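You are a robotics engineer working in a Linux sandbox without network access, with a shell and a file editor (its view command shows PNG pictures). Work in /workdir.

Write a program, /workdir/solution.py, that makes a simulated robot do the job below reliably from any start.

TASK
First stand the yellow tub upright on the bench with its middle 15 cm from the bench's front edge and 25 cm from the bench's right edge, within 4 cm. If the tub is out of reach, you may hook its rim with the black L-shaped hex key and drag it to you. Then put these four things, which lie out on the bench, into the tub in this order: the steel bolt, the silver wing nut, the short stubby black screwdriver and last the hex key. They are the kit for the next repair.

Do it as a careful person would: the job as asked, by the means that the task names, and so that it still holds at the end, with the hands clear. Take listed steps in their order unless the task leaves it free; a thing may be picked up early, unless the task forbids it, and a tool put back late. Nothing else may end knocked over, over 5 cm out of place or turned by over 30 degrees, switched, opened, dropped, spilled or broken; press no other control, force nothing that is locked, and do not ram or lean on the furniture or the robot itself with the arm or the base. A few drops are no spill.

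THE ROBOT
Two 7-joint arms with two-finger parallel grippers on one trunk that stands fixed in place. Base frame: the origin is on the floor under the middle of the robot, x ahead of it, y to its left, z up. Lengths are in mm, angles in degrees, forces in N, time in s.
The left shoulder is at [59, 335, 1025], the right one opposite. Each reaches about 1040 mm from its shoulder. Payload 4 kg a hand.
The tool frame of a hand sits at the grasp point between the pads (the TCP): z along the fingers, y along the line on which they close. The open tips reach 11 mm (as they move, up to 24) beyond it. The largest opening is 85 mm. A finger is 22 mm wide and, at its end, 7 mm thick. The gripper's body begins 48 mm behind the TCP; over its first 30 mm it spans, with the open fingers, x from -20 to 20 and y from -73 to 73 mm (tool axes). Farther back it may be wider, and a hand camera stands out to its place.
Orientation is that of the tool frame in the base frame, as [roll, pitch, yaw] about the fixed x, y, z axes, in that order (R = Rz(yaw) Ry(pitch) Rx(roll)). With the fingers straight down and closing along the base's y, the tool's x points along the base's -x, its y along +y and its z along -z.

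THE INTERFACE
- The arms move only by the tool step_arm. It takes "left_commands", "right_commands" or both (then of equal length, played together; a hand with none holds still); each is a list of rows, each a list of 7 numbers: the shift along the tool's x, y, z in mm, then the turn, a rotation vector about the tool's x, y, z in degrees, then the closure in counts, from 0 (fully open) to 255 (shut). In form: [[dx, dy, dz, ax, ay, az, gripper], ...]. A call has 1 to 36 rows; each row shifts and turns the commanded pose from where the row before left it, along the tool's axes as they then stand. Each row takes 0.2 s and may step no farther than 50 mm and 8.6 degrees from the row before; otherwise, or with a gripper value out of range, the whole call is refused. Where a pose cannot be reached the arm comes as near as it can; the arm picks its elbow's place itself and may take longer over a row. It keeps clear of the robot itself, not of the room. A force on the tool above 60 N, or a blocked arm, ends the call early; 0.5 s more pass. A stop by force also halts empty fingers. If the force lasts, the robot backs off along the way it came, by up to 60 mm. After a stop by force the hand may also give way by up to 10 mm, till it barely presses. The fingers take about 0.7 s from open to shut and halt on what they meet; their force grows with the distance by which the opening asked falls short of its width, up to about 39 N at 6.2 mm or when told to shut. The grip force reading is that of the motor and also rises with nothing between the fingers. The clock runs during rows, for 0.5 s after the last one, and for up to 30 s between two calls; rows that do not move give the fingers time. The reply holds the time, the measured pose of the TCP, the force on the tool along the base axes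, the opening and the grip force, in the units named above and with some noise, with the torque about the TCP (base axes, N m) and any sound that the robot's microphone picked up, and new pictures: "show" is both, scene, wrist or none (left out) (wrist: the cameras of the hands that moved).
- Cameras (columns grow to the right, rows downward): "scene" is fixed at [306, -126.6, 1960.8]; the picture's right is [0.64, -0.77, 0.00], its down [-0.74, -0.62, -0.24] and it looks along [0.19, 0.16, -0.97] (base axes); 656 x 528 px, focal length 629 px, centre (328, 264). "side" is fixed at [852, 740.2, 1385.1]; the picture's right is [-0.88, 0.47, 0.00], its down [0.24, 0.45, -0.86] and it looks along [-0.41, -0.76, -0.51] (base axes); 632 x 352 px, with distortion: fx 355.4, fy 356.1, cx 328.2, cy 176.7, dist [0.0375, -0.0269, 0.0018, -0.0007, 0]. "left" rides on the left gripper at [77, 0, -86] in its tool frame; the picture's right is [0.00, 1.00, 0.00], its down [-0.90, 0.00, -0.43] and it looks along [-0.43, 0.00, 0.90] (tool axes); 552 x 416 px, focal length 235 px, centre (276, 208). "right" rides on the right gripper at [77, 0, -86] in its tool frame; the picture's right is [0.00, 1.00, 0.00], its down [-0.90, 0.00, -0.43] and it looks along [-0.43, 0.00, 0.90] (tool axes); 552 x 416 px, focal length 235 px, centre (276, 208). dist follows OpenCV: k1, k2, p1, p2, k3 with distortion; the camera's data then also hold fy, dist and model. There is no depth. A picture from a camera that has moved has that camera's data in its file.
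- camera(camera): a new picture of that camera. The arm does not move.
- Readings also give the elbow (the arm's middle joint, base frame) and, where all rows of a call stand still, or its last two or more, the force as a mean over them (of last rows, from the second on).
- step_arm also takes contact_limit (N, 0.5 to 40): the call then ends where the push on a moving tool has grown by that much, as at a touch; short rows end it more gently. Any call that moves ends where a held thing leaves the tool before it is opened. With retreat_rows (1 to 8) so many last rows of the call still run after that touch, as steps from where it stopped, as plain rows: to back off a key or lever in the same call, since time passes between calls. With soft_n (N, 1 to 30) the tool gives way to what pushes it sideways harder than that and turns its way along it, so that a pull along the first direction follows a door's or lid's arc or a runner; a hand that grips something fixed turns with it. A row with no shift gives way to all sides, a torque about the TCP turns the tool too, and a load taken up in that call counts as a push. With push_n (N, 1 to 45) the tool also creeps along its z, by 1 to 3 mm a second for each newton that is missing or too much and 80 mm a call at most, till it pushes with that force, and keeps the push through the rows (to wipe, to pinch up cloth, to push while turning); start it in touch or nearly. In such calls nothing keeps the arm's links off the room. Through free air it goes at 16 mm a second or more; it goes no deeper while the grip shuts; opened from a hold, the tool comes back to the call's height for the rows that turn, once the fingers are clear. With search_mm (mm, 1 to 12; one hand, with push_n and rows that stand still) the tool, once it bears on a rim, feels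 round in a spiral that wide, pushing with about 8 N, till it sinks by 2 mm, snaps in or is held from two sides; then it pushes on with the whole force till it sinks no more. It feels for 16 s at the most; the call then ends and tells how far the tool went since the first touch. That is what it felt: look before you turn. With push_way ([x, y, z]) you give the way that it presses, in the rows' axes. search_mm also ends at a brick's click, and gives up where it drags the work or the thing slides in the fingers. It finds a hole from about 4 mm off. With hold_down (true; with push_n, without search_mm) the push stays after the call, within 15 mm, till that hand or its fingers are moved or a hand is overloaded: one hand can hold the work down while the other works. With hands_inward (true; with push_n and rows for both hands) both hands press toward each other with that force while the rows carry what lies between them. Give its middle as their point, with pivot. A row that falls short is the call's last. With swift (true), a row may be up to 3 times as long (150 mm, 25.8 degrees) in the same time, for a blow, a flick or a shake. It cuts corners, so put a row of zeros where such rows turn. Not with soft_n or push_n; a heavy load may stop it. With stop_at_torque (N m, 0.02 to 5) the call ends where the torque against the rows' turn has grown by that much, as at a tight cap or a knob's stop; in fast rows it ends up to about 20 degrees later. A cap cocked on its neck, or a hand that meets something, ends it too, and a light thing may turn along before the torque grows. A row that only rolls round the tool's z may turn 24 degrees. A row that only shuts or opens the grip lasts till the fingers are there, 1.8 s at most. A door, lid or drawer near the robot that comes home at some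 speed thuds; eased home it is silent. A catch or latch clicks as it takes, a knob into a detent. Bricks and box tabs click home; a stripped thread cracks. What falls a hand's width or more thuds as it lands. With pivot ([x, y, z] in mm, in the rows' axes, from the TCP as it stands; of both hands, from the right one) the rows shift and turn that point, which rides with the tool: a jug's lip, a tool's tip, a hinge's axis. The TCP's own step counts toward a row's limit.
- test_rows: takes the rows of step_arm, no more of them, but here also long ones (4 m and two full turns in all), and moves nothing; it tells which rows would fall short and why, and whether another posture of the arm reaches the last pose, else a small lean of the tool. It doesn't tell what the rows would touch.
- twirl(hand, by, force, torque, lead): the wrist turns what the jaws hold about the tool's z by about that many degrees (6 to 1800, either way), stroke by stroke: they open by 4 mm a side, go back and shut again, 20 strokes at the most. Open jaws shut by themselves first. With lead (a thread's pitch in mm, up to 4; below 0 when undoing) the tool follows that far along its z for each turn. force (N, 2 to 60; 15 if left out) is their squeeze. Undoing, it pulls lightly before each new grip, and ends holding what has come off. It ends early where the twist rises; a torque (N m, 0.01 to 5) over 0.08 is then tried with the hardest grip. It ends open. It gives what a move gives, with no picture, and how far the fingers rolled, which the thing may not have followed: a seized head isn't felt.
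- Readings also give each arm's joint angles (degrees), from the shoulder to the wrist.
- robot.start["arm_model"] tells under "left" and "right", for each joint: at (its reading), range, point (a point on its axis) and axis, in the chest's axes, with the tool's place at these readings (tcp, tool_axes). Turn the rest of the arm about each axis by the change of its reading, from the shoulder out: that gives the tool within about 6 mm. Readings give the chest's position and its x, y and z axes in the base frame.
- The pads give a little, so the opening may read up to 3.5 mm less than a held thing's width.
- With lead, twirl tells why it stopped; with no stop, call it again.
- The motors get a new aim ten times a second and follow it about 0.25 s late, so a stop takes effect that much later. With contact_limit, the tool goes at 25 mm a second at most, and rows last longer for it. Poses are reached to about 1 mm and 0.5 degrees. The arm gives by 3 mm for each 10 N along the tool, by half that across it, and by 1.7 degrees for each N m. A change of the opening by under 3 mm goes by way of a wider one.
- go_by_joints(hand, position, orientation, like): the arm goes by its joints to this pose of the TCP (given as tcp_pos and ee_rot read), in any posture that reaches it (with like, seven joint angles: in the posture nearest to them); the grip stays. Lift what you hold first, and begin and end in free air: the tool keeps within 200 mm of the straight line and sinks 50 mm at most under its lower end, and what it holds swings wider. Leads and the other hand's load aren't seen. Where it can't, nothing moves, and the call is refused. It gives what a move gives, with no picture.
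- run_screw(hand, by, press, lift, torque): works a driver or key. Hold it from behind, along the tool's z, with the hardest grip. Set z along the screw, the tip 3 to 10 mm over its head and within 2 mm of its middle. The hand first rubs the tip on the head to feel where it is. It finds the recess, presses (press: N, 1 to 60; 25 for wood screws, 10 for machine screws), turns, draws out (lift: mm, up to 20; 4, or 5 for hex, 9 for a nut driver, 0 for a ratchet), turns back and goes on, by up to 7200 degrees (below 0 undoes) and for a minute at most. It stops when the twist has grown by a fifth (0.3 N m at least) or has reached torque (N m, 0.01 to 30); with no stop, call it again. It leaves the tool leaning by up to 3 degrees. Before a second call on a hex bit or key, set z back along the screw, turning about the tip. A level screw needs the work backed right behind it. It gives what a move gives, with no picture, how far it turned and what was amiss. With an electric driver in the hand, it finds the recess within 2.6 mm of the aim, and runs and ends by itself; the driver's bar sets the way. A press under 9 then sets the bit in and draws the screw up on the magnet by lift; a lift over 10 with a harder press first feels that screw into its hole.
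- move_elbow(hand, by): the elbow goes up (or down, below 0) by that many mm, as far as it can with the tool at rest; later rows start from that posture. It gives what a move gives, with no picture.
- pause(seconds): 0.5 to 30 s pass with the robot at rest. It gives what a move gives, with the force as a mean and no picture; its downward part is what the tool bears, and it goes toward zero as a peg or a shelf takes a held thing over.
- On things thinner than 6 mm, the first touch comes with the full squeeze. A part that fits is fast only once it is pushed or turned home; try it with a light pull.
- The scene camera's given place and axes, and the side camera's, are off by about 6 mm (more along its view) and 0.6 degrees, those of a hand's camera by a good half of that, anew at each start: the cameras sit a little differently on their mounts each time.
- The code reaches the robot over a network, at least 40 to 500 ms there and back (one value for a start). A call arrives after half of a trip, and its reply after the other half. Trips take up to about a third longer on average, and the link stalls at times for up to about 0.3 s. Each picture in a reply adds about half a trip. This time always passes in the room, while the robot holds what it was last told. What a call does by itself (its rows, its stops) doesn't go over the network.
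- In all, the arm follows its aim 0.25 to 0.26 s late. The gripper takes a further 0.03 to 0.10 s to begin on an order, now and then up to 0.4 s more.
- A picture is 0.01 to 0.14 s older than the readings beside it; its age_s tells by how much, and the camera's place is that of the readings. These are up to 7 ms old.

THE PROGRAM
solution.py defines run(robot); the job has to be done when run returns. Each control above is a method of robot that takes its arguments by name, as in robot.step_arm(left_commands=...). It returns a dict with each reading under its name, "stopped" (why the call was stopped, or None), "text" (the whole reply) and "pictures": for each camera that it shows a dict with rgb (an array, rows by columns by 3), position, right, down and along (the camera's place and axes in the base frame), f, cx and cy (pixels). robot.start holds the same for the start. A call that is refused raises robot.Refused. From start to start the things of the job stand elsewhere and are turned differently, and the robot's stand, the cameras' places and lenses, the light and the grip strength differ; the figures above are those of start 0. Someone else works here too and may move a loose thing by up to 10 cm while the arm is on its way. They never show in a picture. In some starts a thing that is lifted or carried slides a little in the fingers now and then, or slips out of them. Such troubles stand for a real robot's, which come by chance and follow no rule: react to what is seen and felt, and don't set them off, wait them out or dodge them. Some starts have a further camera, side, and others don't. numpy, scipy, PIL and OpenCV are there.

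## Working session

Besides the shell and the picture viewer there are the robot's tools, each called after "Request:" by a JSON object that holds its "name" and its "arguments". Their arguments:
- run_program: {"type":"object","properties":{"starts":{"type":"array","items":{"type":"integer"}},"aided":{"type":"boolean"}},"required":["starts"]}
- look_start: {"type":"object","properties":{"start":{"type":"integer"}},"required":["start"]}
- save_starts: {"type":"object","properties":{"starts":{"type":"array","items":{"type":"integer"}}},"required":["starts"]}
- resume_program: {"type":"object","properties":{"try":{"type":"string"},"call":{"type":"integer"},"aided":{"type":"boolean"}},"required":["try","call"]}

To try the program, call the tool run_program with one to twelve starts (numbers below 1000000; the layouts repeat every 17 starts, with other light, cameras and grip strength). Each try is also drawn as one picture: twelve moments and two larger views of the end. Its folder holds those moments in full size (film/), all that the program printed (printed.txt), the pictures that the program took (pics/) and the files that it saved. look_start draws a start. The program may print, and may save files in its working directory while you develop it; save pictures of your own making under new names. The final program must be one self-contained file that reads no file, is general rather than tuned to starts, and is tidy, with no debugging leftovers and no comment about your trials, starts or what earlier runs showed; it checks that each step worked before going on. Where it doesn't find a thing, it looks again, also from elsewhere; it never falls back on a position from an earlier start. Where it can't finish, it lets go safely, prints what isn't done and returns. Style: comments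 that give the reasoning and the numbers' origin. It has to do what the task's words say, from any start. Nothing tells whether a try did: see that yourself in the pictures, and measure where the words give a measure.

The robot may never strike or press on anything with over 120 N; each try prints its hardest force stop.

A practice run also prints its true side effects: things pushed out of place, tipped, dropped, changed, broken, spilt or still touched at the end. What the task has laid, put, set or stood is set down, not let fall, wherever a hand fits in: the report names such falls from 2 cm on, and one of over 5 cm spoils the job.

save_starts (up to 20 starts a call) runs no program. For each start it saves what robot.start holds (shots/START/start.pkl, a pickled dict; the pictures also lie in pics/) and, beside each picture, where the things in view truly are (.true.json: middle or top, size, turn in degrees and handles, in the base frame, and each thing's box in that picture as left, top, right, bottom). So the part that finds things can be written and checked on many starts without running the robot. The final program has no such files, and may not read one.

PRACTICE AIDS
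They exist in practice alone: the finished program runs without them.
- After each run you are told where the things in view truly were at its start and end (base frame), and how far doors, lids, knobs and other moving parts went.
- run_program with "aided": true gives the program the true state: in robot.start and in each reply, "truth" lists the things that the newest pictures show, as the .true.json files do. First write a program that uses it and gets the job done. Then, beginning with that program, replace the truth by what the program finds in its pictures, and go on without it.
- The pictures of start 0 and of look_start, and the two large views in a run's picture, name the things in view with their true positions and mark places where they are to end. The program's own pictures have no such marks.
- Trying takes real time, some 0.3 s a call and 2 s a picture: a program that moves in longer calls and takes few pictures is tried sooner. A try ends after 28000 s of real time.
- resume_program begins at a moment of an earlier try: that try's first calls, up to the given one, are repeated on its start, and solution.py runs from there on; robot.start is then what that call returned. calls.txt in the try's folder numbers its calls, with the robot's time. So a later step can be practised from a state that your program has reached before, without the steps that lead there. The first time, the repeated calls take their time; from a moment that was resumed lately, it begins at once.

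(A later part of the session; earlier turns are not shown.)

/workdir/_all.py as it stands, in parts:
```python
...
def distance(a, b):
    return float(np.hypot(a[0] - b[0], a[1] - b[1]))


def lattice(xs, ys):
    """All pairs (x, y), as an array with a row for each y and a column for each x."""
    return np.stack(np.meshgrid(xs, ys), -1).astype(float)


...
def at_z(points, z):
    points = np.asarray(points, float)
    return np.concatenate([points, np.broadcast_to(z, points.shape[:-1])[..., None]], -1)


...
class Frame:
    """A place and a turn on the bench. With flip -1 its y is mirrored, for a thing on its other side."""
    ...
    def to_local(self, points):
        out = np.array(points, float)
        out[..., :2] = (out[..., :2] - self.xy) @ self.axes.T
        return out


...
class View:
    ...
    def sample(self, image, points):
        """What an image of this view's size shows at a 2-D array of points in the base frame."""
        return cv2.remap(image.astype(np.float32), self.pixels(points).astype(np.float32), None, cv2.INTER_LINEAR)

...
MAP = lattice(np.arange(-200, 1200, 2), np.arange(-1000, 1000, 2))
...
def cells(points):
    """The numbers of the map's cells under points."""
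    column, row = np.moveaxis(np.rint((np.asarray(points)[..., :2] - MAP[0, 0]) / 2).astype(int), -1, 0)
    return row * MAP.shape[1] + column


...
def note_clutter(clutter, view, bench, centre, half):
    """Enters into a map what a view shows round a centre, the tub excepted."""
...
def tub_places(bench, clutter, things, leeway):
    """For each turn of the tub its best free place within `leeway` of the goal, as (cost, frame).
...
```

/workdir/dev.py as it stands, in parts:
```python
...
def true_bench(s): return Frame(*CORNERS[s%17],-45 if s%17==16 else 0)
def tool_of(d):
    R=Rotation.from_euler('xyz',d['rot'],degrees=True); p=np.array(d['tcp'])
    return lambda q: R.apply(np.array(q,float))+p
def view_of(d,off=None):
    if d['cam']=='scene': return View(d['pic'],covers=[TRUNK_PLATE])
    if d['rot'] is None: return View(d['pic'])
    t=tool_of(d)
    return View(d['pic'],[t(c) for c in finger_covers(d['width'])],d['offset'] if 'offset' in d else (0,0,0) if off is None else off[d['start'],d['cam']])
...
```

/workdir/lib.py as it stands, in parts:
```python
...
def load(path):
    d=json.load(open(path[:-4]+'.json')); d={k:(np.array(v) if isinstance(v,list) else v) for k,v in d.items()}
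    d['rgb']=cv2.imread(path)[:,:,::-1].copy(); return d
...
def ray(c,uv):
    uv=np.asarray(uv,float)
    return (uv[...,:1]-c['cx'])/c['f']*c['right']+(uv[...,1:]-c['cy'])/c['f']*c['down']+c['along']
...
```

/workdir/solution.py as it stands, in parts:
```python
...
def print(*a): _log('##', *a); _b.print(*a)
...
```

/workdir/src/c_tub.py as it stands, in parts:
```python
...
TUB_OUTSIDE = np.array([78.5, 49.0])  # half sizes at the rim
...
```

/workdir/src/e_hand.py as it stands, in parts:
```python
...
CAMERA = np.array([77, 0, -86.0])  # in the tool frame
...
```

```bash
cd /workdir && python3 sum2.py runs/029_start91 runs/029_start93 runs/029_start99
```

```text
===== runs/029_start91 [' 662.8 real 1440.0139737129211 cpu 174.114172475']
 corner [F(402,-536,-1) 57]; corner [F(411,-248,-0) 140]; corner [F(409,-248,-0) 115]; bolt 0.82/0.44; wing 0.80/0.53t; scre 0.70/0.50; hex 0.84/0.62; tub(mis 1.41 A0 ERR 1.3 0 at [438 74]);
105.8 MOVE_TUB: ex 0.82  ERR bolt [4.6 0.07] 1; ex 0.73  ERR screwdriver [2.1 0.19] -2; plan 12.9 r lean 20,0 w3/36 dz 0; seen -45/-14.2/26.3; ##  the tub is no longer where it was.; tub(mis 1.62 A0 ERR 1.0 -0 at [461 159]);
142.4 MOVE_TUB: ex 0.82  ERR bolt [3.8 0.60] 1; ex 0.72  ERR screwdriver [2.1 0.19] -2; plan 14.6 r lean 30,0 w3/36 dz 0; seen -0.36/1.43/1.93; grip 2.9; way 99 56x25; low@29.8; low@29.0; tub(mis 1.18 A0 ERR 1.2 0 at [134 260]);
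190.8 FETCH BOLT: ex 0.83  ERR bolt [3.8 0.60] -0; plan 17.2 r lean 12,0 w10/30 dz 4; low 0.75/0.74; grip 9.5; way 0 22x7/82x11; seen -0.86/0.27/1.80; low@2.4; tub(mis 1.18 A584 ERR 0.5 0 at [136 260]); IN;
237.5 FETCH WING NUT: ex 0.88  ERR wing nut [0.89 -0.30] 0; plan 17.6 l lean 0,0 w12.5/32.5 dz 4; low 0.66/0.66; grip 12.5; way 36 22x9/27x1/36x1/41x1/80x1/82x10; seen -2.5/-0.16/0.92; low@2.8; tub(mis 1.14 A854 ERR 1.3 -0 at [135 259]); IN;
295.5 FETCH SCREWDRIVER: ex 0.73  ERR screwdriver [1.05 0.51] -2; plan 25.5 r lean 0,0 w6/26 dz 18; low 0.55/0.55; grip 6.1; way 0 22x3/35x1/79x3/82x5; seen -0.58/1.83/2.4; tub(mis 1.22 A2376 ERR 0.6 0 at [135 260]); IN;
348.8 FETCH HEX KEY: UNWIND; ex 0.94  ERR hex key [0.02 1.59] 0; plan 22.8 l lean -12,0 w8.5/28.5 dz 22; low 0.86/0.86; grip 8.8; way 0 22x8/29x1/42x1/82x6; !!heard: thud', 'stopped in row 14 (left hand): the held thing left the tool; the commanded pose is now the measured one']; ##  the load slipped out of the fingers.; tub(mis 1.32 A2445 ERR 1.1 -0 at [133 254]);
396.4 FETCH HEX KEY: ex 0.91  ERR hex key [-0.83 0.34] 0; plan 44.6 l lean 25,0 w8.5/19.5 dz 22; low 0.00/0.07; ##  the hex key is no longer where it was.; tub(mis 1.17 A2446 ERR 0.8 -0 at [133 254]);
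424.4 FETCH HEX KEY: ex 0.91  ERR hex key [-0.83 0.34] 0; plan 51.3 l lean 25,0 w8.5/19.5 dz 22; low 0.00/0.06; ##  the hex key is no longer where it was.; tub(mis 1.24 A2411 ERR 0.7 -0 at [133 254]);
453.9 FETCH HEX KEY: ex 0.91  ERR hex key [-0.83 0.34] 0; plan None;
457.8 MOVE_TUB 20: ex 0.91  ERR hex key [-0.83 0.34] 0; plan 31.3 l lean 0,0 w3/36 dz 0; seen -1.18/2.2/3.6; grip 3.5; way 0 12x4; low@31; low@31; tub(mis 1.12 A2429 ERR 0.8 -1 at [151 229]);
491.9 FETCH HEX KEY: ex 0.93  ERR hex key [-0.83 0.34] 0; plan 34.1 l lean -12,0 w8.5/28.5 dz 22; low 0.82/0.82; grip 8.3; way 0 82x27; !!stopped in row 9 (left hand): the held thing left the tool; the commanded pose is now the measured one']; ##  the load slipped out of the fingers.; tub(mis 1.18 A2452 ERR 0.8 -1 at [152 229]);
524.4 FETCH HEX KEY: ex 0.85  ERR hex key [-0.54 0.92] -1; plan None;
533.9 MOVE_TUB 20: ex 0.85  ERR hex key [-0.54 0.92] -1; plan 40.2 l lean 0,0 w3/36 dz 0; seen -1.42/2.3/3.7; grip 3.1; way 0 56x4; low@35; low@35; tub(mis 1.89 A2452 ERR 3.2 -0 at [148 232]);
569.6 FETCH HEX KEY: ex 0.83  ERR hex key [-0.99 0.92] 0; plan None;
572.0 MOVE_TUB 20: ex 0.84  ERR hex key [-0.99 0.92] 0; plan 40.1 l lean 0,0 w3/36 dz 0; seen -0.54/1.67/4.3; grip 2.9; way 0 56x3; low@28.6; low@28.5; tub(mis 1.89 A2471 ERR 3.3 -0 at [151 231]);
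611.6 FETCH HEX KEY: ex 0.85  ERR hex key [-0.99 0.92] 0; plan None;
614.0 MOVE_TUB 20: ex 0.85  ERR hex key [-0.99 0.92] 0; plan 40.1 l lean 0,0 w3/36 dz 0; seen -0.63/2.2/5.2; grip 2.9; way 0 56x3; low@27.2; low@27.0; tub(mis 2.1 A2403 ERR 4.0 -0 at [151 232]);
650.7 FETCH HEX KEY: ex 0.85  ERR hex key [-0.99 0.92] 0; plan None; ## Not done, because there is no room for the fingers at the hex key: packing the hex key.;
===== runs/029_start93 [' 584.2 real 1323.5151543617249 cpu 158.912291125']
 UNWIND; corner [F(366,-352,0) 144]; corner [F(366,-352,0) 105]; bolt 0.78/0.38; wing 0.78/0.51t; scre 0.62/0.55; hex 0.75/0.56; tub(mis 1.84 A0 ERR 2.1 0 at [395 119]);
105.2 MOVE_TUB: ex 0.79  ERR bolt [5.0 0.76] 1; ex 0.72  ERR screwdriver [1.83 -0.21] -2; plan 7.0 r lean 0,0 w3/36 dz 0; seen 0.79/1.71/2.5; grip 3.2; way 46 12x21; low@32; low@31; tub(mis 1.65 A0 ERR 1.6 1 at [151 251]);
154.7 FETCH BOLT: ex 0.78  ERR bolt [4.5 0.88] 1; plan 11.8 r lean 0,0 w10/30 dz 4; low 0.65/0.63; LEFT; ##  the tub is no longer where it was.; tub(mis 1.63 A0 ERR 1.4 -0 at [128 311]);
185.6 MOVE_TUB: ex 0.74  ERR bolt [3.0 0.75] 1; ex 0.72  ERR screwdriver [1.41 0.06] -2;
194.3 FETCH BOLT: ex 0.73  ERR bolt [5.1 1.24] 1; plan 12.6 r lean 0,0 w10/30 dz 4; low 0.61/0.60; grip 9.6; ASIDE; way 0 22x1/30x12; low@2.8; tub(mis 1.65 A0 ERR 1.5 -0 at [128 311]);
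238.4 MOVE_TUB: ex 0.78  ERR bolt [3.7 0.72] 0; ex 0.72  ERR screwdriver [1.83 -0.21] -2; plan 4.5 l lean 0,0 w3/36 dz 0; seen -1.02/-0.60/3.7; grip 3.1; way 0 56x5; !!stopped in row 7 (left hand): the held thing left the tool; the commanded pose is now the measured one']; ##  the load slipped out of the fingers.; tub(mis 1.33 A0 ERR 1.4 -1 at [128 310]);
278.9 MOVE_TUB: ex 0.77  ERR bolt [3.1 1.67] 0; ex 0.72  ERR screwdriver [1.41 0.06] -2; plan 4.5 l lean 0,0 w3/36 dz 0; seen -0.91/-0.22/2.2; grip 3.3; way 0 56x5; low@31; low@31; tub(mis 1.30 A0 ERR 0.7 -1 at [151 250]);
334.4 FETCH BOLT: ex 0.75  ERR bolt [4.1 0.76] 2; plan 11.0 r lean 0,0 w10/30 dz 4; low 0.67/0.67; grip 9.7; way 9 22x3/35x1/42x1/82x11; seen -1.00/-0.15/2.2; low@2.7; tub(mis 1.69 A510 ERR 1.6 -0 at [151 251]); IN;
383.2 FETCH WING NUT: ex 0.81  ERR wing nut [-0.32 0.14] 1; plan 17.4 l lean 0,0 w12.5/32.5 dz 4; low 0.70/0.70; grip 12.3; way 96 22x17/36x1/43x1/82x6; ##  the load slipped out of the fingers.; tub(mis 1.33 A867 ERR 1.1 -1 at [150 251]); IN;
432.4 FETCH SCREWDRIVER: ex 0.75  ERR screwdriver [1.83 -0.21] -2; plan 23.8 r lean 0,0 w6/26 dz 18; UNWIND; low 0.57/0.57; grip 5.9; way 21 22x5/79x3/82x6; !!stopped in row 10 (right hand): the held thing left the tool; the commanded pose is now the measured one']; ##  the load slipped out of the fingers.; tub(mis 1.66 A754 ERR 1.2 -0 at [150 251]);
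482.7 FETCH SCREWDRIVER: ex 0.70  ERR screwdriver [1.78 0.03] -2; plan 25.3 r lean 0,0 w6/26 dz 16; low 0.50/0.50; grip 5.9; way 0 79x4/82x6; seen 0.84/1.22/2.2; tub(mis 1.62 A2351 ERR 1.6 -0 at [151 251]); IN;
533.7 FETCH HEX KEY: ex 0.85  ERR hex key [-1.14 -0.61] 0; plan 22.4 r lean 0,0 w8.5/28.5 dz 23; low 0.78/0.78; grip 8.7; way 0 22x13/36x1/52x1/82x7; seen -2.4/-0.01/2.2; tub(mis 1.67 A3234 ERR 1.7 0 at [152 253]); IN; ## All steps are done and the tub stands at its place.;
===== runs/029_start99 [' 430.9 real 1113.379640340805 cpu 142.974918591']
 corner [F(362,-245,-0) 141]; corner [F(362,-247,0) 81]; bolt 0.82; wing 0.72/0.46t; scre 0.67/0.52; hex 0.73/0.54; tub(mis 1.26 A0 ERR 0.2 -0 at [418 71]);
87.2 MOVE_TUB: ex 0.85  ERR bolt [2.9 1.39] 2; ex 0.80  ERR screwdriver [2.0 -0.28] -2; plan 7.9 r lean 10,0 w3/36 dz 0; seen -1.31/1.61/2.1; grip 3.3; way 33 12x6/56x12; low@42; low@41; tub(mis 1.10 A0 ERR 0.6 0 at [151 248]);
130.2 FETCH BOLT: ex 0.83  ERR bolt [2.9 1.39] 2; plan 12.2 r lean 0,0 w10/30 dz 4; low 0.76/0.77; ##  the fingers halted at 0.1 mm instead of 10 mm.; tub(mis 1.13 A0 ERR 0.6 0 at [151 248]);
156.8 FETCH BOLT: ex 0.80  ERR bolt [3.3 1.06] 0; plan 11.9 r lean 0,0 w10/30 dz 4; low 0.74/0.75; grip 9.6; way 40 22x2/25x1/33x1/39x1/82x7; seen -3.2/-1.21/1.11; low@3.4; tub(mis 1.09 A602 ERR 0.7 0 at [151 249]); IN;
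201.5 FETCH WING NUT: ex 0.90  ERR wing nut [-0.37 -0.16] 0; plan 15.9 l lean 0,0 w12.5/32.5 dz 4; low 0.64/0.64; grip 12.7; way 45 22x9/51x1/52x6; seen -3.5/-2.0/0.77; low@2.2; tub(mis 1.39 A774 ERR 1.5 -0 at [150 248]); IN;
251.1 FETCH SCREWDRIVER: ex 0.77  ERR screwdriver [2.1 -0.99] -2; plan 24.1 r lean 0,0 w6/26 dz 18; low 0.59/0.59; grip 6.2; way 0 22x5/31x1/37x1/41x1/79x2/82x9; seen -0.90/2.1/3.1; tub(mis 1.14 A2585 ERR 0.8 0 at [151 248]); IN;
298.4 FETCH HEX KEY: ex 0.90  ERR hex key [0.08 0.37] -0; plan 22.0 l lean 0,0 w8.5/28.5 dz 22; low 0.82/0.82; grip 8.9; way 31 22x24/33x1/41x1/82x7; !!stopped in row 8 (left hand): the held thing left the tool; the commanded pose is now the measured one']; ##  the load slipped out of the fingers.; tub(mis 1.38 A2459 ERR 1.3 -0 at [150 248]);
339.9 FETCH HEX KEY: ex 0.88  ERR hex key [-0.07 0.74] 0; plan 22.1 l lean -12,0 w8.5/28.5 dz 22; low 0.82/0.82; grip 8.8; way 47 22x13/37x1/44x1/82x6; !!stopped in row 10 (left hand): the held thing left the tool; the commanded pose is now the measured one']; ##  the load slipped out of the fingers.; tub(mis 1.34 A2477 ERR 1.5 -0 at [150 248]);
381.0 FETCH HEX KEY: ex 0.89  ERR hex key [-0.67 0.61] 0; plan 22.3 l lean -12,0 w8.5/28.5 dz 22; low 0.81/0.81; grip 8.6; way 48 22x9/33x1/39x1/82x7; seen -0.79/0.92/3.3; tub(mis 1.40 A3347 ERR 1.5 -0 at [150 248]); IN; ## All steps are done and the tub stands at its place.;
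```

```bash
cd /workdir && awk '/fetch wing nut/{p=1} /wing nut is in the tub/{print; p=0} p' runs/029_start93/log.txt | cut -c1-210
```

```text
 383.2 fetch wing nut
 383.2 examine wing nut [551 278] None
 393.6       pic 39 left
 393.6       sight wing nut 120 [0.81 F(551,277,0)]
 393.6       sight wing nut 120 [0.46t F(659,218,-54)]
 393.6       sight wing nut 5 [0.81 F(551,277,0)]
 393.6       sight wing nut 5 [0.81 F(551,277,0)]
 393.6   examine  => [0.81 F(551,277,93)] ERR wing nut [-0.32 0.14] 1 tilt 0
 393.6   plan_fetch wing nut F(551,277,93) => Plan(17.4 left P(551,277,825.5|-87,0,0) open 32.5 w 12.5 -> P(496,-80,829.0|21,0,0)) 
 410.8   lower left P(551,277,850.5|-87,0,0) => 0.30 P(550,277,850.8|-87,-0,0) w 32.3 F [-1.3, -0.1, -0.2]
 410.8       pic 40 left
 410.8       sight wing nut 5 [0.70 F(550,277,93)]
 410.8       sight wing nut 100 [0.70 F(550,277,93)]
 413.6   lower left P(551,277,824.5|-87,0,0) => 0.00 P(551,277,824.5|-87,-0,0) w 32.3 F [0.0, -0.5, 0.1]
 413.6       pic 41 scene
 413.6   tub_has_left F(515,-99,131) => False n 188 [-0.26 1.45 3.0]
 415.9   grip left Load(12.5) => None P(551,277,824.5|-87,-0,0) w 12.3 F [-0.5, 0.6, 0.6]
 415.9   carrying_way left P(496,-80,829.0|21,0,0) F(366,-352,0) => [25] WAY bend 96 lifts 22x17/36x1/43x1/82x6
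 418.0       TRUTH wing nut [551, 277, 833] 92.0 tilt 0 [824.0, 843.0]
 424.2       TRUTH wing nut [497, -80, 882] -159.0 tilt 3 [872.0, 892.0]
 424.2 ## Looking again, because the load slipped out of the fingers.
 425.9       TRUTH wing nut [497, -81, 814] -159.0 tilt 0 [804.0, 823.0]
 427.4 look_into_tub 
 432.4       pic 42 left
 432.4   fit_tub  => [F(514,-100,130) 1.33] 
 432.4   look_into_tub  => 1.33 F(514,-100,130) area 867 ERR 1.1 -1 at [150 251]
 432.4 ## The wing nut is in the tub.
```

```bash
cd /workdir && awk '$1>=178 && $1<=250' runs/029_start93/log.txt | grep "pic\|TRUTH\|plan_tub\|fetch \|move_tub" | cut -c1-150; echo; awk '$1>=385' runs/029_start91/log.txt | grep "pic.*\(left\|right\)\|TRUTH\|plan_" | cut -c1-170 | head -70
```

```text
 183.4       pic 18 right
 185.6       pic 19 right
 185.6 move_tub 
 189.7       pic 20 right
 194.3       pic 21 right
 194.3 fetch bolt
 200.0       pic 22 right
 200.0   plan_fetch bolt F(644,-40,105) => Plan(12.6 right P(644,-40,825.5|-75,0,0) open 30 w 10 -> P(456,0,829.0|41,0,0)) 
 212.6       pic 23 right
 215.5       pic 24 scene
 219.8       TRUTH bolt [646, -45, 831] 104.0 tilt 0 [822.0, 839.0]
 223.4       TRUTH bolt [625, -260, 839] 85.0 tilt 0 [831.0, 848.0]
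 225.8       TRUTH bolt [625, -259, 809] 85.0 tilt 0 [800.0, 817.0]
 230.1   fetch  => None 
 230.1   move_tub  => None 
 238.4       pic 25 right
 238.4 move_tub 
 241.4       pic 26 right
 245.8       pic 27 right
 245.8   plan_tub [374] F(491,-40,131) [36] => Plan(4.5 left P(455,-71,864.0|-49,0,0) open 36 w 3 -> P(478,-131,864.0|-50,0,0)) 

 387.6       TRUTH parts tub [544, 6, 835] 72.0 tilt 0 [800.0, 870.0]
 387.6       TRUTH stubby screwdriver [527, -1, 822] -2.0 tilt 22 [797.0, 846.0]
 387.6       TRUTH large hex key [573, 58, 804] 138.0 tilt 0 [800.0, 807.0]
 396.4       pic 40 left
 400.3       pic 41 left
 400.3   plan_fetch hex key F(585,70,138) => Plan(44.6 left P(532,90,826.4|-132,25,0) open 19.5 w 8.5 -> P(592,0,847.9|52,25,0)) 
 414.6       pic 42 left
 424.4       pic 43 left
 427.0       pic 44 left
 427.0   plan_fetch hex key F(585,70,138) => Plan(51.3 left P(532,90,826.4|-132,25,0) open 19.5 w 8.5 -> P(592,0,848.6|52,25,0)) 
 442.5       pic 45 left
 453.9       pic 46 left
 457.8       pic 47 left
 457.8   plan_fetch hex key F(585,70,138) => None 
 463.5       pic 48 left
 463.5   plan_tub [287] F(543,6,-18) [14] => Plan(31.3 left P(558,51,864.0|-18,0,0) open 36 w 3 -> P(576,26,864.0|-20,0,0)) 
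 474.1       pic 49 left
 476.4       TRUTH bolt [592, -14, 813] 60.0 tilt 1 [804.0, 822.0]
 476.4       TRUTH wing nut [567, -1, 814] 90.0 tilt 1 [804.0, 824.0]
 478.0       TRUTH parts tub [544, 6, 844] 72.0 tilt 3 [806.0, 881.0]
 478.0       TRUTH bolt [592, -13, 821] 60.0 tilt 3 [811.0, 832.0]
 478.0       TRUTH wing nut [567, 1, 822] 90.0 tilt 3 [812.0, 833.0]
 478.0       TRUTH stubby screwdriver [527, -1, 830] -3.0 tilt 25 [804.0, 855.0]
 479.8       TRUTH parts tub [562, -19, 845] 70.0 tilt 3 [807.0, 882.0]
 479.8       TRUTH bolt [610, -39, 822] 58.0 tilt 3 [812.0, 832.0]
 479.8       TRUTH wing nut [585, -25, 823] 88.0 tilt 3 [813.0, 834.0]
 479.8       TRUTH stubby screwdriver [545, -25, 831] -5.0 tilt 25 [805.0, 856.0]
 481.4       TRUTH parts tub [562, -19, 837] 70.0 tilt 2 [800.0, 874.0]
 481.4       TRUTH bolt [610, -40, 814] 58.0 tilt 2 [804.0, 824.0]
 481.4       TRUTH wing nut [585, -26, 815] 88.0 tilt 2 [805.0, 825.0]
 481.4       TRUTH stubby screwdriver [545, -26, 823] -5.0 tilt 24 [797.0, 848.0]
 491.9       pic 50 left
 494.4       pic 51 left
 494.4   plan_fetch hex key F(585,71,138) => Plan(34.1 left P(530,89,825.8|48,-12,0) open 28.5 w 8.5 -> P(604,-32,847.3|-141,-12,0)) 
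 507.4       pic 52 left
 515.4       TRUTH large hex key [556, 36, 804] 145.0 tilt 0 [800.0, 807.0]
 524.4       pic 54 left
 528.5       pic 55 left
 533.9       pic 56 left
 533.9   plan_fetch hex key F(566,49,144) => None 
 538.9       pic 57 left
 538.9   plan_tub [278] F(561,-20,-21) [6] => Plan(40.2 left P(578,25,864.0|-21,0,0) open 36 w 3 -> P(568,33,864.0|-10,0,0)) 
 550.6       pic 58 left
 555.4       TRUTH parts tub [560, -21, 887] 69.0 tilt 3 [849.0, 924.0]
 555.4       TRUTH bolt [608, -41, 864] 58.0 tilt 3 [854.0, 875.0]
 555.4       TRUTH wing nut [583, -27, 865] 87.0 tilt 3 [855.0, 876.0]
 555.4       TRUTH stubby screwdriver [543, -27, 873] -6.0 tilt 25 [847.0, 898.0]
 557.2       TRUTH parts tub [559, -12, 890] 79.0 tilt 3 [852.0, 927.0]
 557.2       TRUTH bolt [610, -24, 867] 68.0 tilt 3 [857.0, 877.0]
 557.2       TRUTH wing nut [583, -15, 868] 97.0 tilt 3 [858.0, 879.0]
 557.2       TRUTH stubby screwdriver [543, -22, 876] 4.0 tilt 25 [850.0, 901.0]
 560.4       TRUTH parts tub [560, -13, 840] 80.0 tilt 3 [802.0, 878.0]
 560.4       TRUTH bolt [610, -25, 818] 68.0 tilt 3 [808.0, 828.0]
 560.4       TRUTH wing nut [583, -15, 819] 98.0 tilt 3 [808.0, 829.0]
 560.4       TRUTH stubby screwdriver [544, -22, 826] 5.0 tilt 25 [800.0, 852.0]
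 569.6       pic 59 left
 572.0       pic 60 left
 572.0   plan_fetch hex key F(565,51,146) => None 
 576.9       pic 61 left
 576.9   plan_tub [278] F(558,-16,-10) [6] => Plan(40.1 left P(566,30,864.0|-10,0,0) open 36 w 3 -> P(568,33,864.0|-10,0,0)) 
 589.7       pic 62 left
 592.1       TRUTH parts tub [559, -19, 840] 80.0 tilt 3 [802.0, 877.0]
 592.1       TRUTH bolt [610, -31, 817] 68.0 tilt 3 [807.0, 827.0]
 592.1       TRUTH wing nut [583, -21, 818] 98.0 tilt 3 [808.0, 829.0]
 592.1       TRUTH stubby screwdriver [543, -29, 825] 5.0 tilt 25 [800.0, 851.0]
 594.5       TRUTH parts tub [559, -16, 895] 80.0 tilt 3 [857.0, 933.0]
 594.5       TRUTH bolt [610, -29, 873] 68.0 tilt 3 [862.0, 883.0]
 594.5       TRUTH wing nut [583, -19, 873] 98.0 tilt 3 [863.0, 884.0]
 594.5       TRUTH stubby screwdriver [543, -26, 881] 5.0 tilt 25 [855.0, 906.0]
 596.1       TRUTH parts tub [564, -14, 896] 80.0 tilt 3 [859.0, 934.0]
```

```bash
cd /workdir && cat dev.py; sed -n 1,40p t42.py
```

```text
import glob,pickle,json,numpy as np,cv2,time,sys,re
import lib
_src=''.join(open(f).read() for f in sorted(glob.glob('/workdir/src/*.py')))
open('/workdir/_all.py','w').write(_src)
exec(compile(_src,'/workdir/_all.py','exec'))
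def shot(s):
    d=pickle.load(open(f'/workdir/shots/{s}/start.pkl','rb')); th={}
    for f in glob.glob(f'/workdir/shots/{s}/pics/*.true.json'):
        for t in json.load(open(f))['things']:
            if t.get('centre') and t['centre'][2]>980: continue
            th.setdefault(t['name'],t)
    return d,th
CORNERS=[(310,-300)]*3+[(360,-300)]*2+[(410,-300),(410,-250),(360,-350),(360,-350),(360,-300),(410,-300),(310,-300),(360,-350),(410,-300),(360,-250),(360,-350),(78,-502)]
def true_bench(s): return Frame(*CORNERS[s%17],-45 if s%17==16 else 0)
def tool_of(d):
    R=Rotation.from_euler('xyz',d['rot'],degrees=True); p=np.array(d['tcp'])
    return lambda q: R.apply(np.array(q,float))+p
def view_of(d,off=None):
    if d['cam']=='scene': return View(d['pic'],covers=[TRUNK_PLATE])
    if d['rot'] is None: return View(d['pic'])
    t=tool_of(d)
    return View(d['pic'],[t(c) for c in finger_covers(d['width'])],d['offset'] if 'offset' in d else (0,0,0) if off is None else off[d['start'],d['cam']])
NAMES={'bolt':'bolt','wing nut':'wing nut','screwdriver':'stubby screwdriver','hex key':'large hex key'}
def true_frame(kind,th):
    t=th.get(NAMES[kind.name])
    if t is None: return None
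    f=Frame(*t['centre'][:2],t['yaw'])
    if kind is KEY:
        side=int(np.sign((np.array(t['handles'][0][:2])-t['centre'][:2])@unit(t['yaw']+90)))
        f=Frame(*f.to_base([0,17.5*side]),t['yaw'],-side)
    return f
from dev import *
C=pickle.load(open('tubs.pkl','rb')); floor=(np.abs(TUB_CELLS)<TUB_INSIDE-1).all(-1)
def old(rgb):
    red,_,blue=np.moveaxis(blur(rgb,0.7),2,0); bl=(blue+1)/(red+1)
    return (bl>np.percentile(bl[floor],35)+0.2),(red<0.17*np.percentile(red[floor],65))
def fin(m): return grow(shrink(m&floor,1),1)
def sheet(S,f):
    ims=[]
    for c in S:
        a,b=f(c['rgb']); im=c['rgb'].clip(0,255).astype(np.uint8)[:,:,::-1].copy(); m=np.zeros_like(im); m[fin(a|b)]=(0,0,255); m[fin(a)]=255
        im=np.vstack([im,m]); cv2.putText(im,f"{c['run'][-2:]}:{c['i']} {fin(a|b).sum()}",(2,112),0,0.4,(0,255,0),1); ims.append(im)
    while len(ims)%8: ims.append(ims[0]*0)
    cv2.imwrite('v/a.png',np.vstack([np.hstack(ims[i:i+8]) for i in range(0,len(ims),8)]))
def stats(f):
    G={}
    for c in C: a,b=f(c['rgb']); c['a']=fin(a|b).sum(); G.setdefault(tuple(n[:5] for n in c['ins']),[]).append(c)
    S=[]
    for k,g in G.items():
        g.sort(key=lambda c:c['a']); print(k,len(g),[int(c['a']) for c in g[:4]],int(g[len(g)//2]['a']),[int(c['a']) for c in g[-5:]])
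        if len(g)>25: S+=g[:3]+g[-5:]
    return S
if __name__=='__main__': sheet(stats(old),old)
```

```bash
cd /workdir && cat > t51.py <<'EOF'
from dev import *
D=pickle.load(open('runs/029_start93/data.pkl','rb')); bench=Frame(366,-352,0)
clutter=np.full(MAP.shape[:2],-1,np.float32); ims=[]
def crop(c):
    r0,c0=divmod(int(cells(np.array([380,-220.]))),MAP.shape[1]); m=c[r0:r0+150,c0:c0+150]
    im=np.dstack([np.where(m<0,60,0),np.clip(m*6,0,255),np.where(m>50,255,0)]).astype(np.uint8)
    return cv2.resize(im,None,fx=2,fy=2,interpolation=0)
tops=[]
for i,place,span in ((18,(515,-101),250),(19,(494,-41),250),(20,(646,-45),235),(21,(415,-264),235)):
    v=view_of(D[i]); note_clutter(clutter,v,bench,np.array(place,float),0.6*span); ims.append(crop(clutter))
    tops.append(v.sample(v.rgb,at_z(lattice(np.arange(380,680),np.arange(-220,80)),806))[:,:,::-1].clip(0,255).astype(np.uint8))
cv2.imwrite('v/a.png',np.vstack([np.hstack(tops),np.hstack(ims)]))
EOF
python3 t51.py
```

```text
(no output)
```

View /workdir/v/a.png

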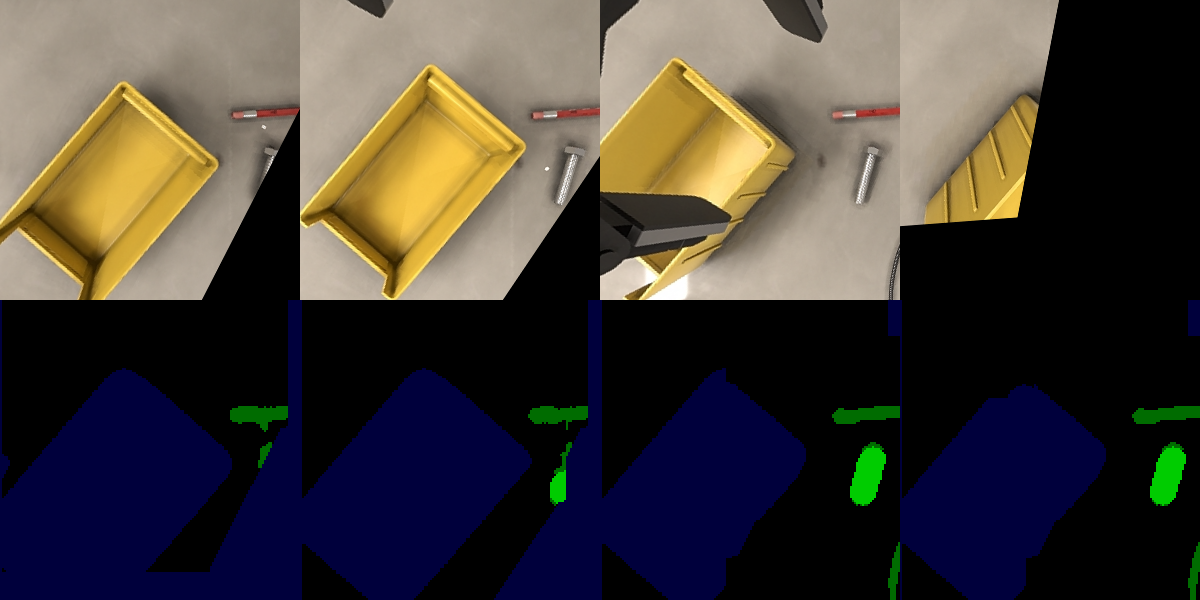

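```bash
cd /workdir && cat > cl.py <<'EOF'
from dev import *
def looks_of(run):
    """(index, view, place, span) of the looks that fed the clutter map"""
    D=pickle.load(open(f'runs/{run}/data.pkl','rb')); out=[]
    for i,d in enumerate(D):
        if d['cam']=='scene' or d['rot'] is None or 'offset' not in d or d['width']<80: continue
        v=view_of(d); t=tool_of(d); eye=t(CAMERA); ray=t(CAMERA+np.array([-np.sin(np.radians(12)),0,np.cos(np.radians(12))]))-eye
        lab=d['label']; h,span=(35,250) if lab.startswith('look_into') else (10,235) if lab.startswith('examine') else (0,330)
        out.append((i,v,(eye+ray*(800+h-eye[2])/ray[2])[:2],span,lab))
    return D,out
def crop(c,x0,y0,n=150):
    r0,c0=divmod(int(cells(np.array([x0,y0],float))),MAP.shape[1]); m=c[r0:r0+n,c0:c0+n]
    im=np.dstack([np.where(m<0,60,0),np.clip(m*6,0,255),np.where(m>50,255,0)]).astype(np.uint8)
    return cv2.resize(im,None,fx=2,fy=2,interpolation=0)
def top(v,x0,y0,n=300): return v.sample(v.rgb,at_z(lattice(np.arange(x0,x0+n),np.arange(y0,y0+n)),806))[:,:,::-1].clip(0,255).astype(np.uint8)
EOF
cat > t52.py <<'EOF'
from cl import *
D,L=looks_of('029_start93'); bench=Frame(366,-352,0); clutter=np.full(MAP.shape[:2],-1,np.float32); ims=[];tops=[]
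for i,v,p,span,lab in L:
    if i>21: break
    note_clutter(clutter,v,bench,p,0.6*span); n=len(tub_places(bench,clutter,np.empty((0,3)),20)); print(i,lab,p.round(),n)
    if i in (15,16,17,18,19,20): ims.append(crop(clutter,380,-220)); tops.append(top(v,380,-220))
cv2.imwrite('v/a.png',np.vstack([np.hstack(tops),np.hstack(ims)]))
EOF
python3 t52.py
```

```text
4 survey  [ 487. -245.] 36
5 survey  [ 688. -226.] 36
6 survey  [733.   2.] 36
7 survey  [512.  -1.] 36
8 survey  [510. 249.] 36
9 survey  [730. 253.] 36
10 look_into_tub  [ 759. -241.] 36
11 examine bolt [644 -3 [644. -40.] 36
12 examine screwdriver  [ 422. -266.] 36
14 look_into_tub  [ 514. -100.] 36
15 examine bolt [644 -3 [644. -39.] 36
18 look_into_tub  [ 514. -100.] 36
19 look_into_tub  [491. -39.] 36
20 examine bolt [644 -4 [644. -41.] 36
21 examine screwdriver  [ 422. -265.] 36
```

```bash
cd /workdir && sed -n '/185.6 move_tub/,/194.3 fetch/p' runs/029_start93/log.txt | cut -c1-160; grep -n "look_into_tub  =>\|examine [a-z]" runs/029_start93/log.txt | head -12 | cut -c1-120
cat > t53.py <<'EOF'
from cl import *
D,L=looks_of('029_start93'); bench=Frame(366,-352,0); ims=[];tops=[]
for i,v,p,span,lab in L:
    if i not in (14,15,18,19,20,21,22,25): continue
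    acc=np.zeros(MAP.shape[:2],np.float32); k=0
    for dx,dy in itertools.product((-4,-2,0,2,4),repeat=2):
        c=np.full(MAP.shape[:2],-1,np.float32); note_clutter(c,v,bench,p+(dx,dy),0.6*span); acc=np.maximum(acc,c); k+=len(tub_places(bench,c,np.empty((0,3)),20))<36
    print(i,lab,k); ims.append(crop(acc,380,-220)); tops.append(top(v,380,-220))
cv2.imwrite('v/a.png',np.vstack([np.hstack(tops[:4]),np.hstack(ims[:4]),np.hstack(tops[4:]),np.hstack(ims[4:])]))
EOF
python3 t53.py
```

```text
 185.6 move_tub 
 185.6 examine bolt [644 -41]
 189.7       pic 20 right
 189.7       sight bolt 120 [0.71 F(645,-43,102)]
 189.7       sight bolt 5 [0.76 F(645,-42,105)]
 189.7       sight bolt 5 [0.76 F(645,-42,105)]
 189.7   examine  => [0.74 F(645,-42,105)] ERR bolt [3.0 0.75] 1 tilt 0
 189.7 examine screwdriver [421 -265]
 194.3       pic 21 right
 194.3       sight screwdriver 120 [0.63 F(415,-263,30)]
 194.3       sight screwdriver 5 [0.71 F(416,-263,32)]
 194.3       sight screwdriver 5 [0.72 F(416,-263,32)]
 194.3   examine  => [0.72 F(416,-263,32)] ERR screwdriver [1.41 0.06] -2 tilt 0
 194.3 fetch bolt
38: 105.2   look_into_tub  => 1.84 F(760,-230,-180) area 0 ERR 2.1 0 at [395 119]
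41: 105.2 examine bolt [644 -39]
47: 109.8 examine screwdriver [421 -265]
73: 154.7   look_into_tub  => 1.65 F(515,-99,131) area 0 ERR 1.6 1 at [151 251]
75: 154.7 examine bolt [644 -39] None
96: 185.6   look_into_tub  => 1.63 F(491,-39,131) area 0 ERR 1.4 -0 at [128 311]
98: 185.6 examine bolt [644 -41]
104: 189.7 examine screwdriver [421 -265]
111: 194.3 examine bolt [644 -41] None
141: 238.4   look_into_tub  => 1.65 F(491,-40,131) area 0 ERR 1.5 -0 at [128 311]
143: 238.4 examine bolt [625 -254]
149: 241.4 examine screwdriver [421 -265]
14 look_into_tub  0
15 examine bolt [644 -3 0
18 look_into_tub  0
19 look_into_tub  0
20 examine bolt [644 -4 2
21 examine screwdriver  0
22 examine bolt [644 -4 0
25 look_into_tub  0
```

View /workdir/v/a.png

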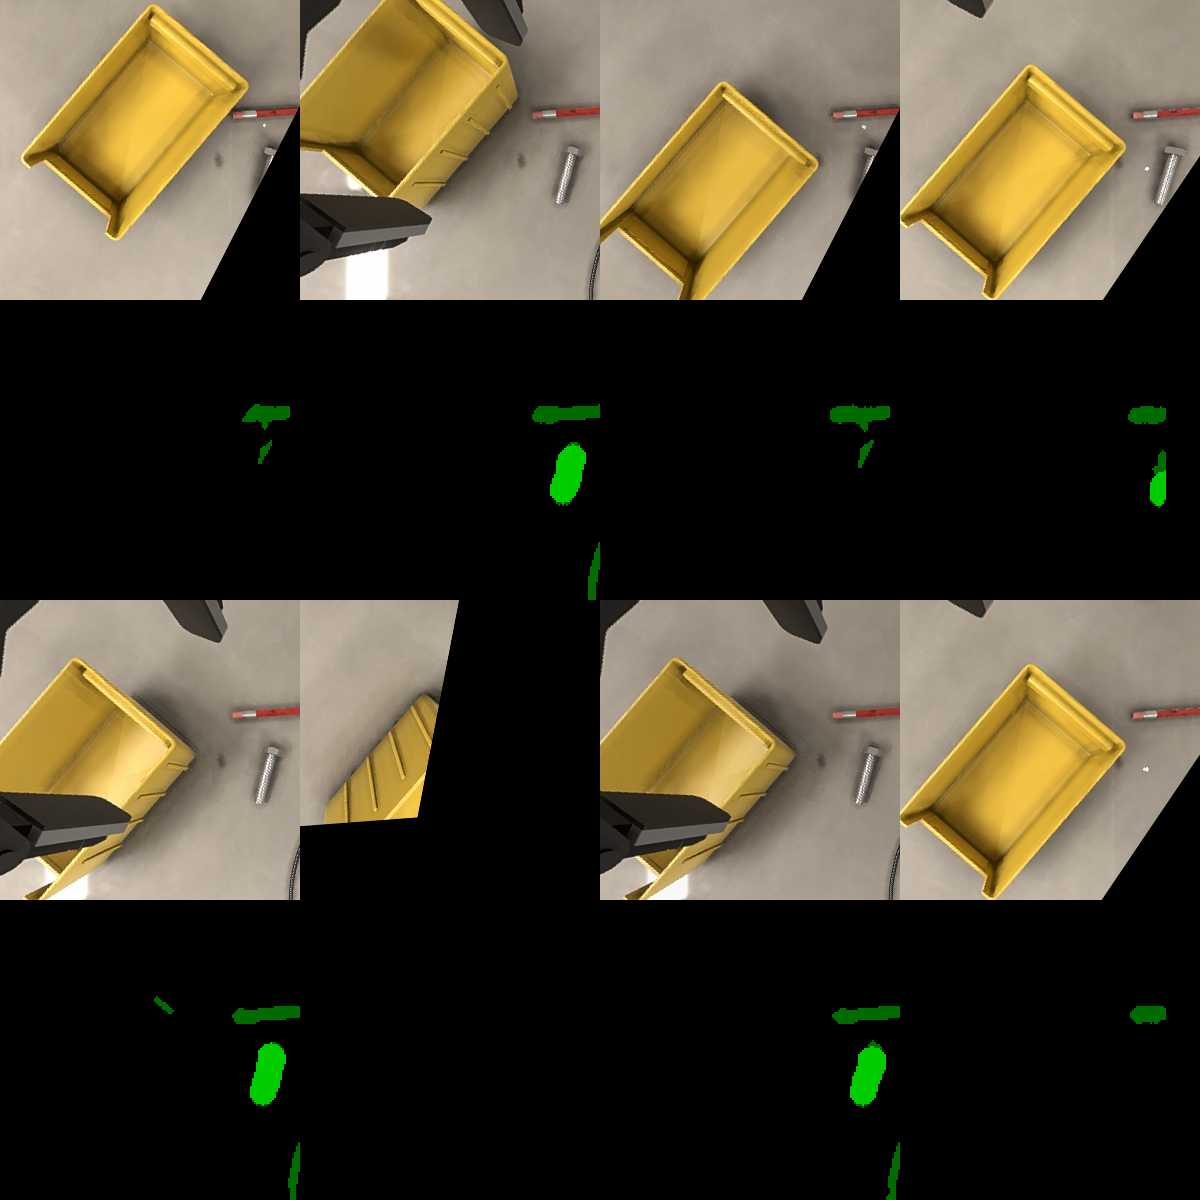

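```bash
cd /workdir && ls -d runs/*/ | while read d; do [ -f $d/data.pkl ] && echo -n "$(basename $d) "; done; echo; cat > t54.py <<'EOF'
from cl import *
import os
res=[];N=0
for r in sorted(glob.glob('runs/02[2679]_*')+glob.glob('runs/018_*')):
    run=os.path.basename(r)
    if not os.path.exists(r+'/data.pkl'): continue
    D,L=looks_of(run); bench=true_bench(int(run.split('start')[1]))
    for i,v,p,span,lab in L:
        t=D[i]['truth'].get('parts tub')
        if t is None or distance(t['centre'],p)>0.6*span+80: continue
        tub=Frame(*t['centre'][:2],t['yaw']-90); N+=1
        c=np.full(MAP.shape[:2],-1,np.float32); note_clutter(c,v,bench,p,0.6*span)
        lab_,n=ndimage.label(c>0)
        for k in range(1,n+1):
            P=MAP[lab_==k]; g=np.linalg.norm(np.maximum(np.abs(tub.to_local(P))-TUB_OUTSIDE,0),axis=1)
            if g.min()>25 or g.max()>45: continue
            d=min((distance(o['centre'],P.mean(0)),nm) for nm,o in D[i]['truth'].items() if nm!='parts tub' and o['centre'][2]<850 and 'bench' not in nm and (np.abs(tub.to_local(o['centre'][:2]))>TUB_OUTSIDE).any())
            res.append((run,i,len(P),g.min(),g.max(),d,P.mean(0),top(v,int(P.mean(0)[0])-60,int(P.mean(0)[1])-60,120),crop(c,int(P.mean(0)[0])-60,int(P.mean(0)[1])-60,60)))
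print(N,len(res)); pickle.dump(res,open('false.pkl','wb'))
S=[x for x in res if x[5][0]>45]
for x in S: print(x[0],x[1],x[2],round(x[3]),round(x[4]),round(x[5][0]),x[5][1])
ims=[np.vstack([x[7],x[8]]) for x in S[:40]]
while len(ims)%10: ims.append(ims[0]*0)
cv2.imwrite('v/a.png',np.vstack([np.hstack(ims[i:i+10]) for i in range(0,len(ims),10)]))
EOF
time python3 t54.py
```

```text
006_start0 006_start13 007_start1 007_start2 007_start3 007_start4 007_start5 007_start6 008_start10 008_start11 008_start12 008_start7 008_start8 008_start9 009_start1 010_start0 011_start10 011_start14 011_start15 011_start16 011_start6 011_start9 012_start10 013_start10 013_start9 014_start17 014_start20 014_start22 014_start24 014_start28 014_start31 015_start35 015_start36 015_start37 015_start38 015_start39 015_start41 016_start42 016_start43 016_start44 016_start45 016_start46 016_start47 017_start40 017_start48 017_start49 017_start50 017_start51 017_start63 018_start53 018_start55 018_start56 018_start58 018_start60 018_start64 019_start54 019_start57 019_start59 019_start65 020_start52 020_start57 020_start59 020_start65 021_start61 021_start62 021_start66 021_start68 021_start69 021_start70 022_start71 022_start72 022_start73 022_start74 022_start75 022_start76 023_start69 024_start77 024_start78 024_start79 024_start80 025_start77 025_start78 025_start79 025_start80 026_start81 026_start82 026_start83 026_start85 026_start86 026_start87 027_start71 027_start82 027_start84 028_start82 029_start88 029_start89 029_start90 029_start91 029_start92 029_start93 029_start94 029_start95 029_start96 029_start97 029_start98 029_start99 
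668 26
018_start60 6 77 17 24 175 steel parts dish
018_start60 6 72 10 31 91 steel parts dish
018_start60 61 54 15 22 98 stubby screwdriver
022_start75 75 38 12 18 102 pencil
029_start93 34 37 13 19 99 bolt
029_start99 20 38 14 19 79 bolt
real	0m45.494s
user	0m40.721s
sys	0m3.629s
```

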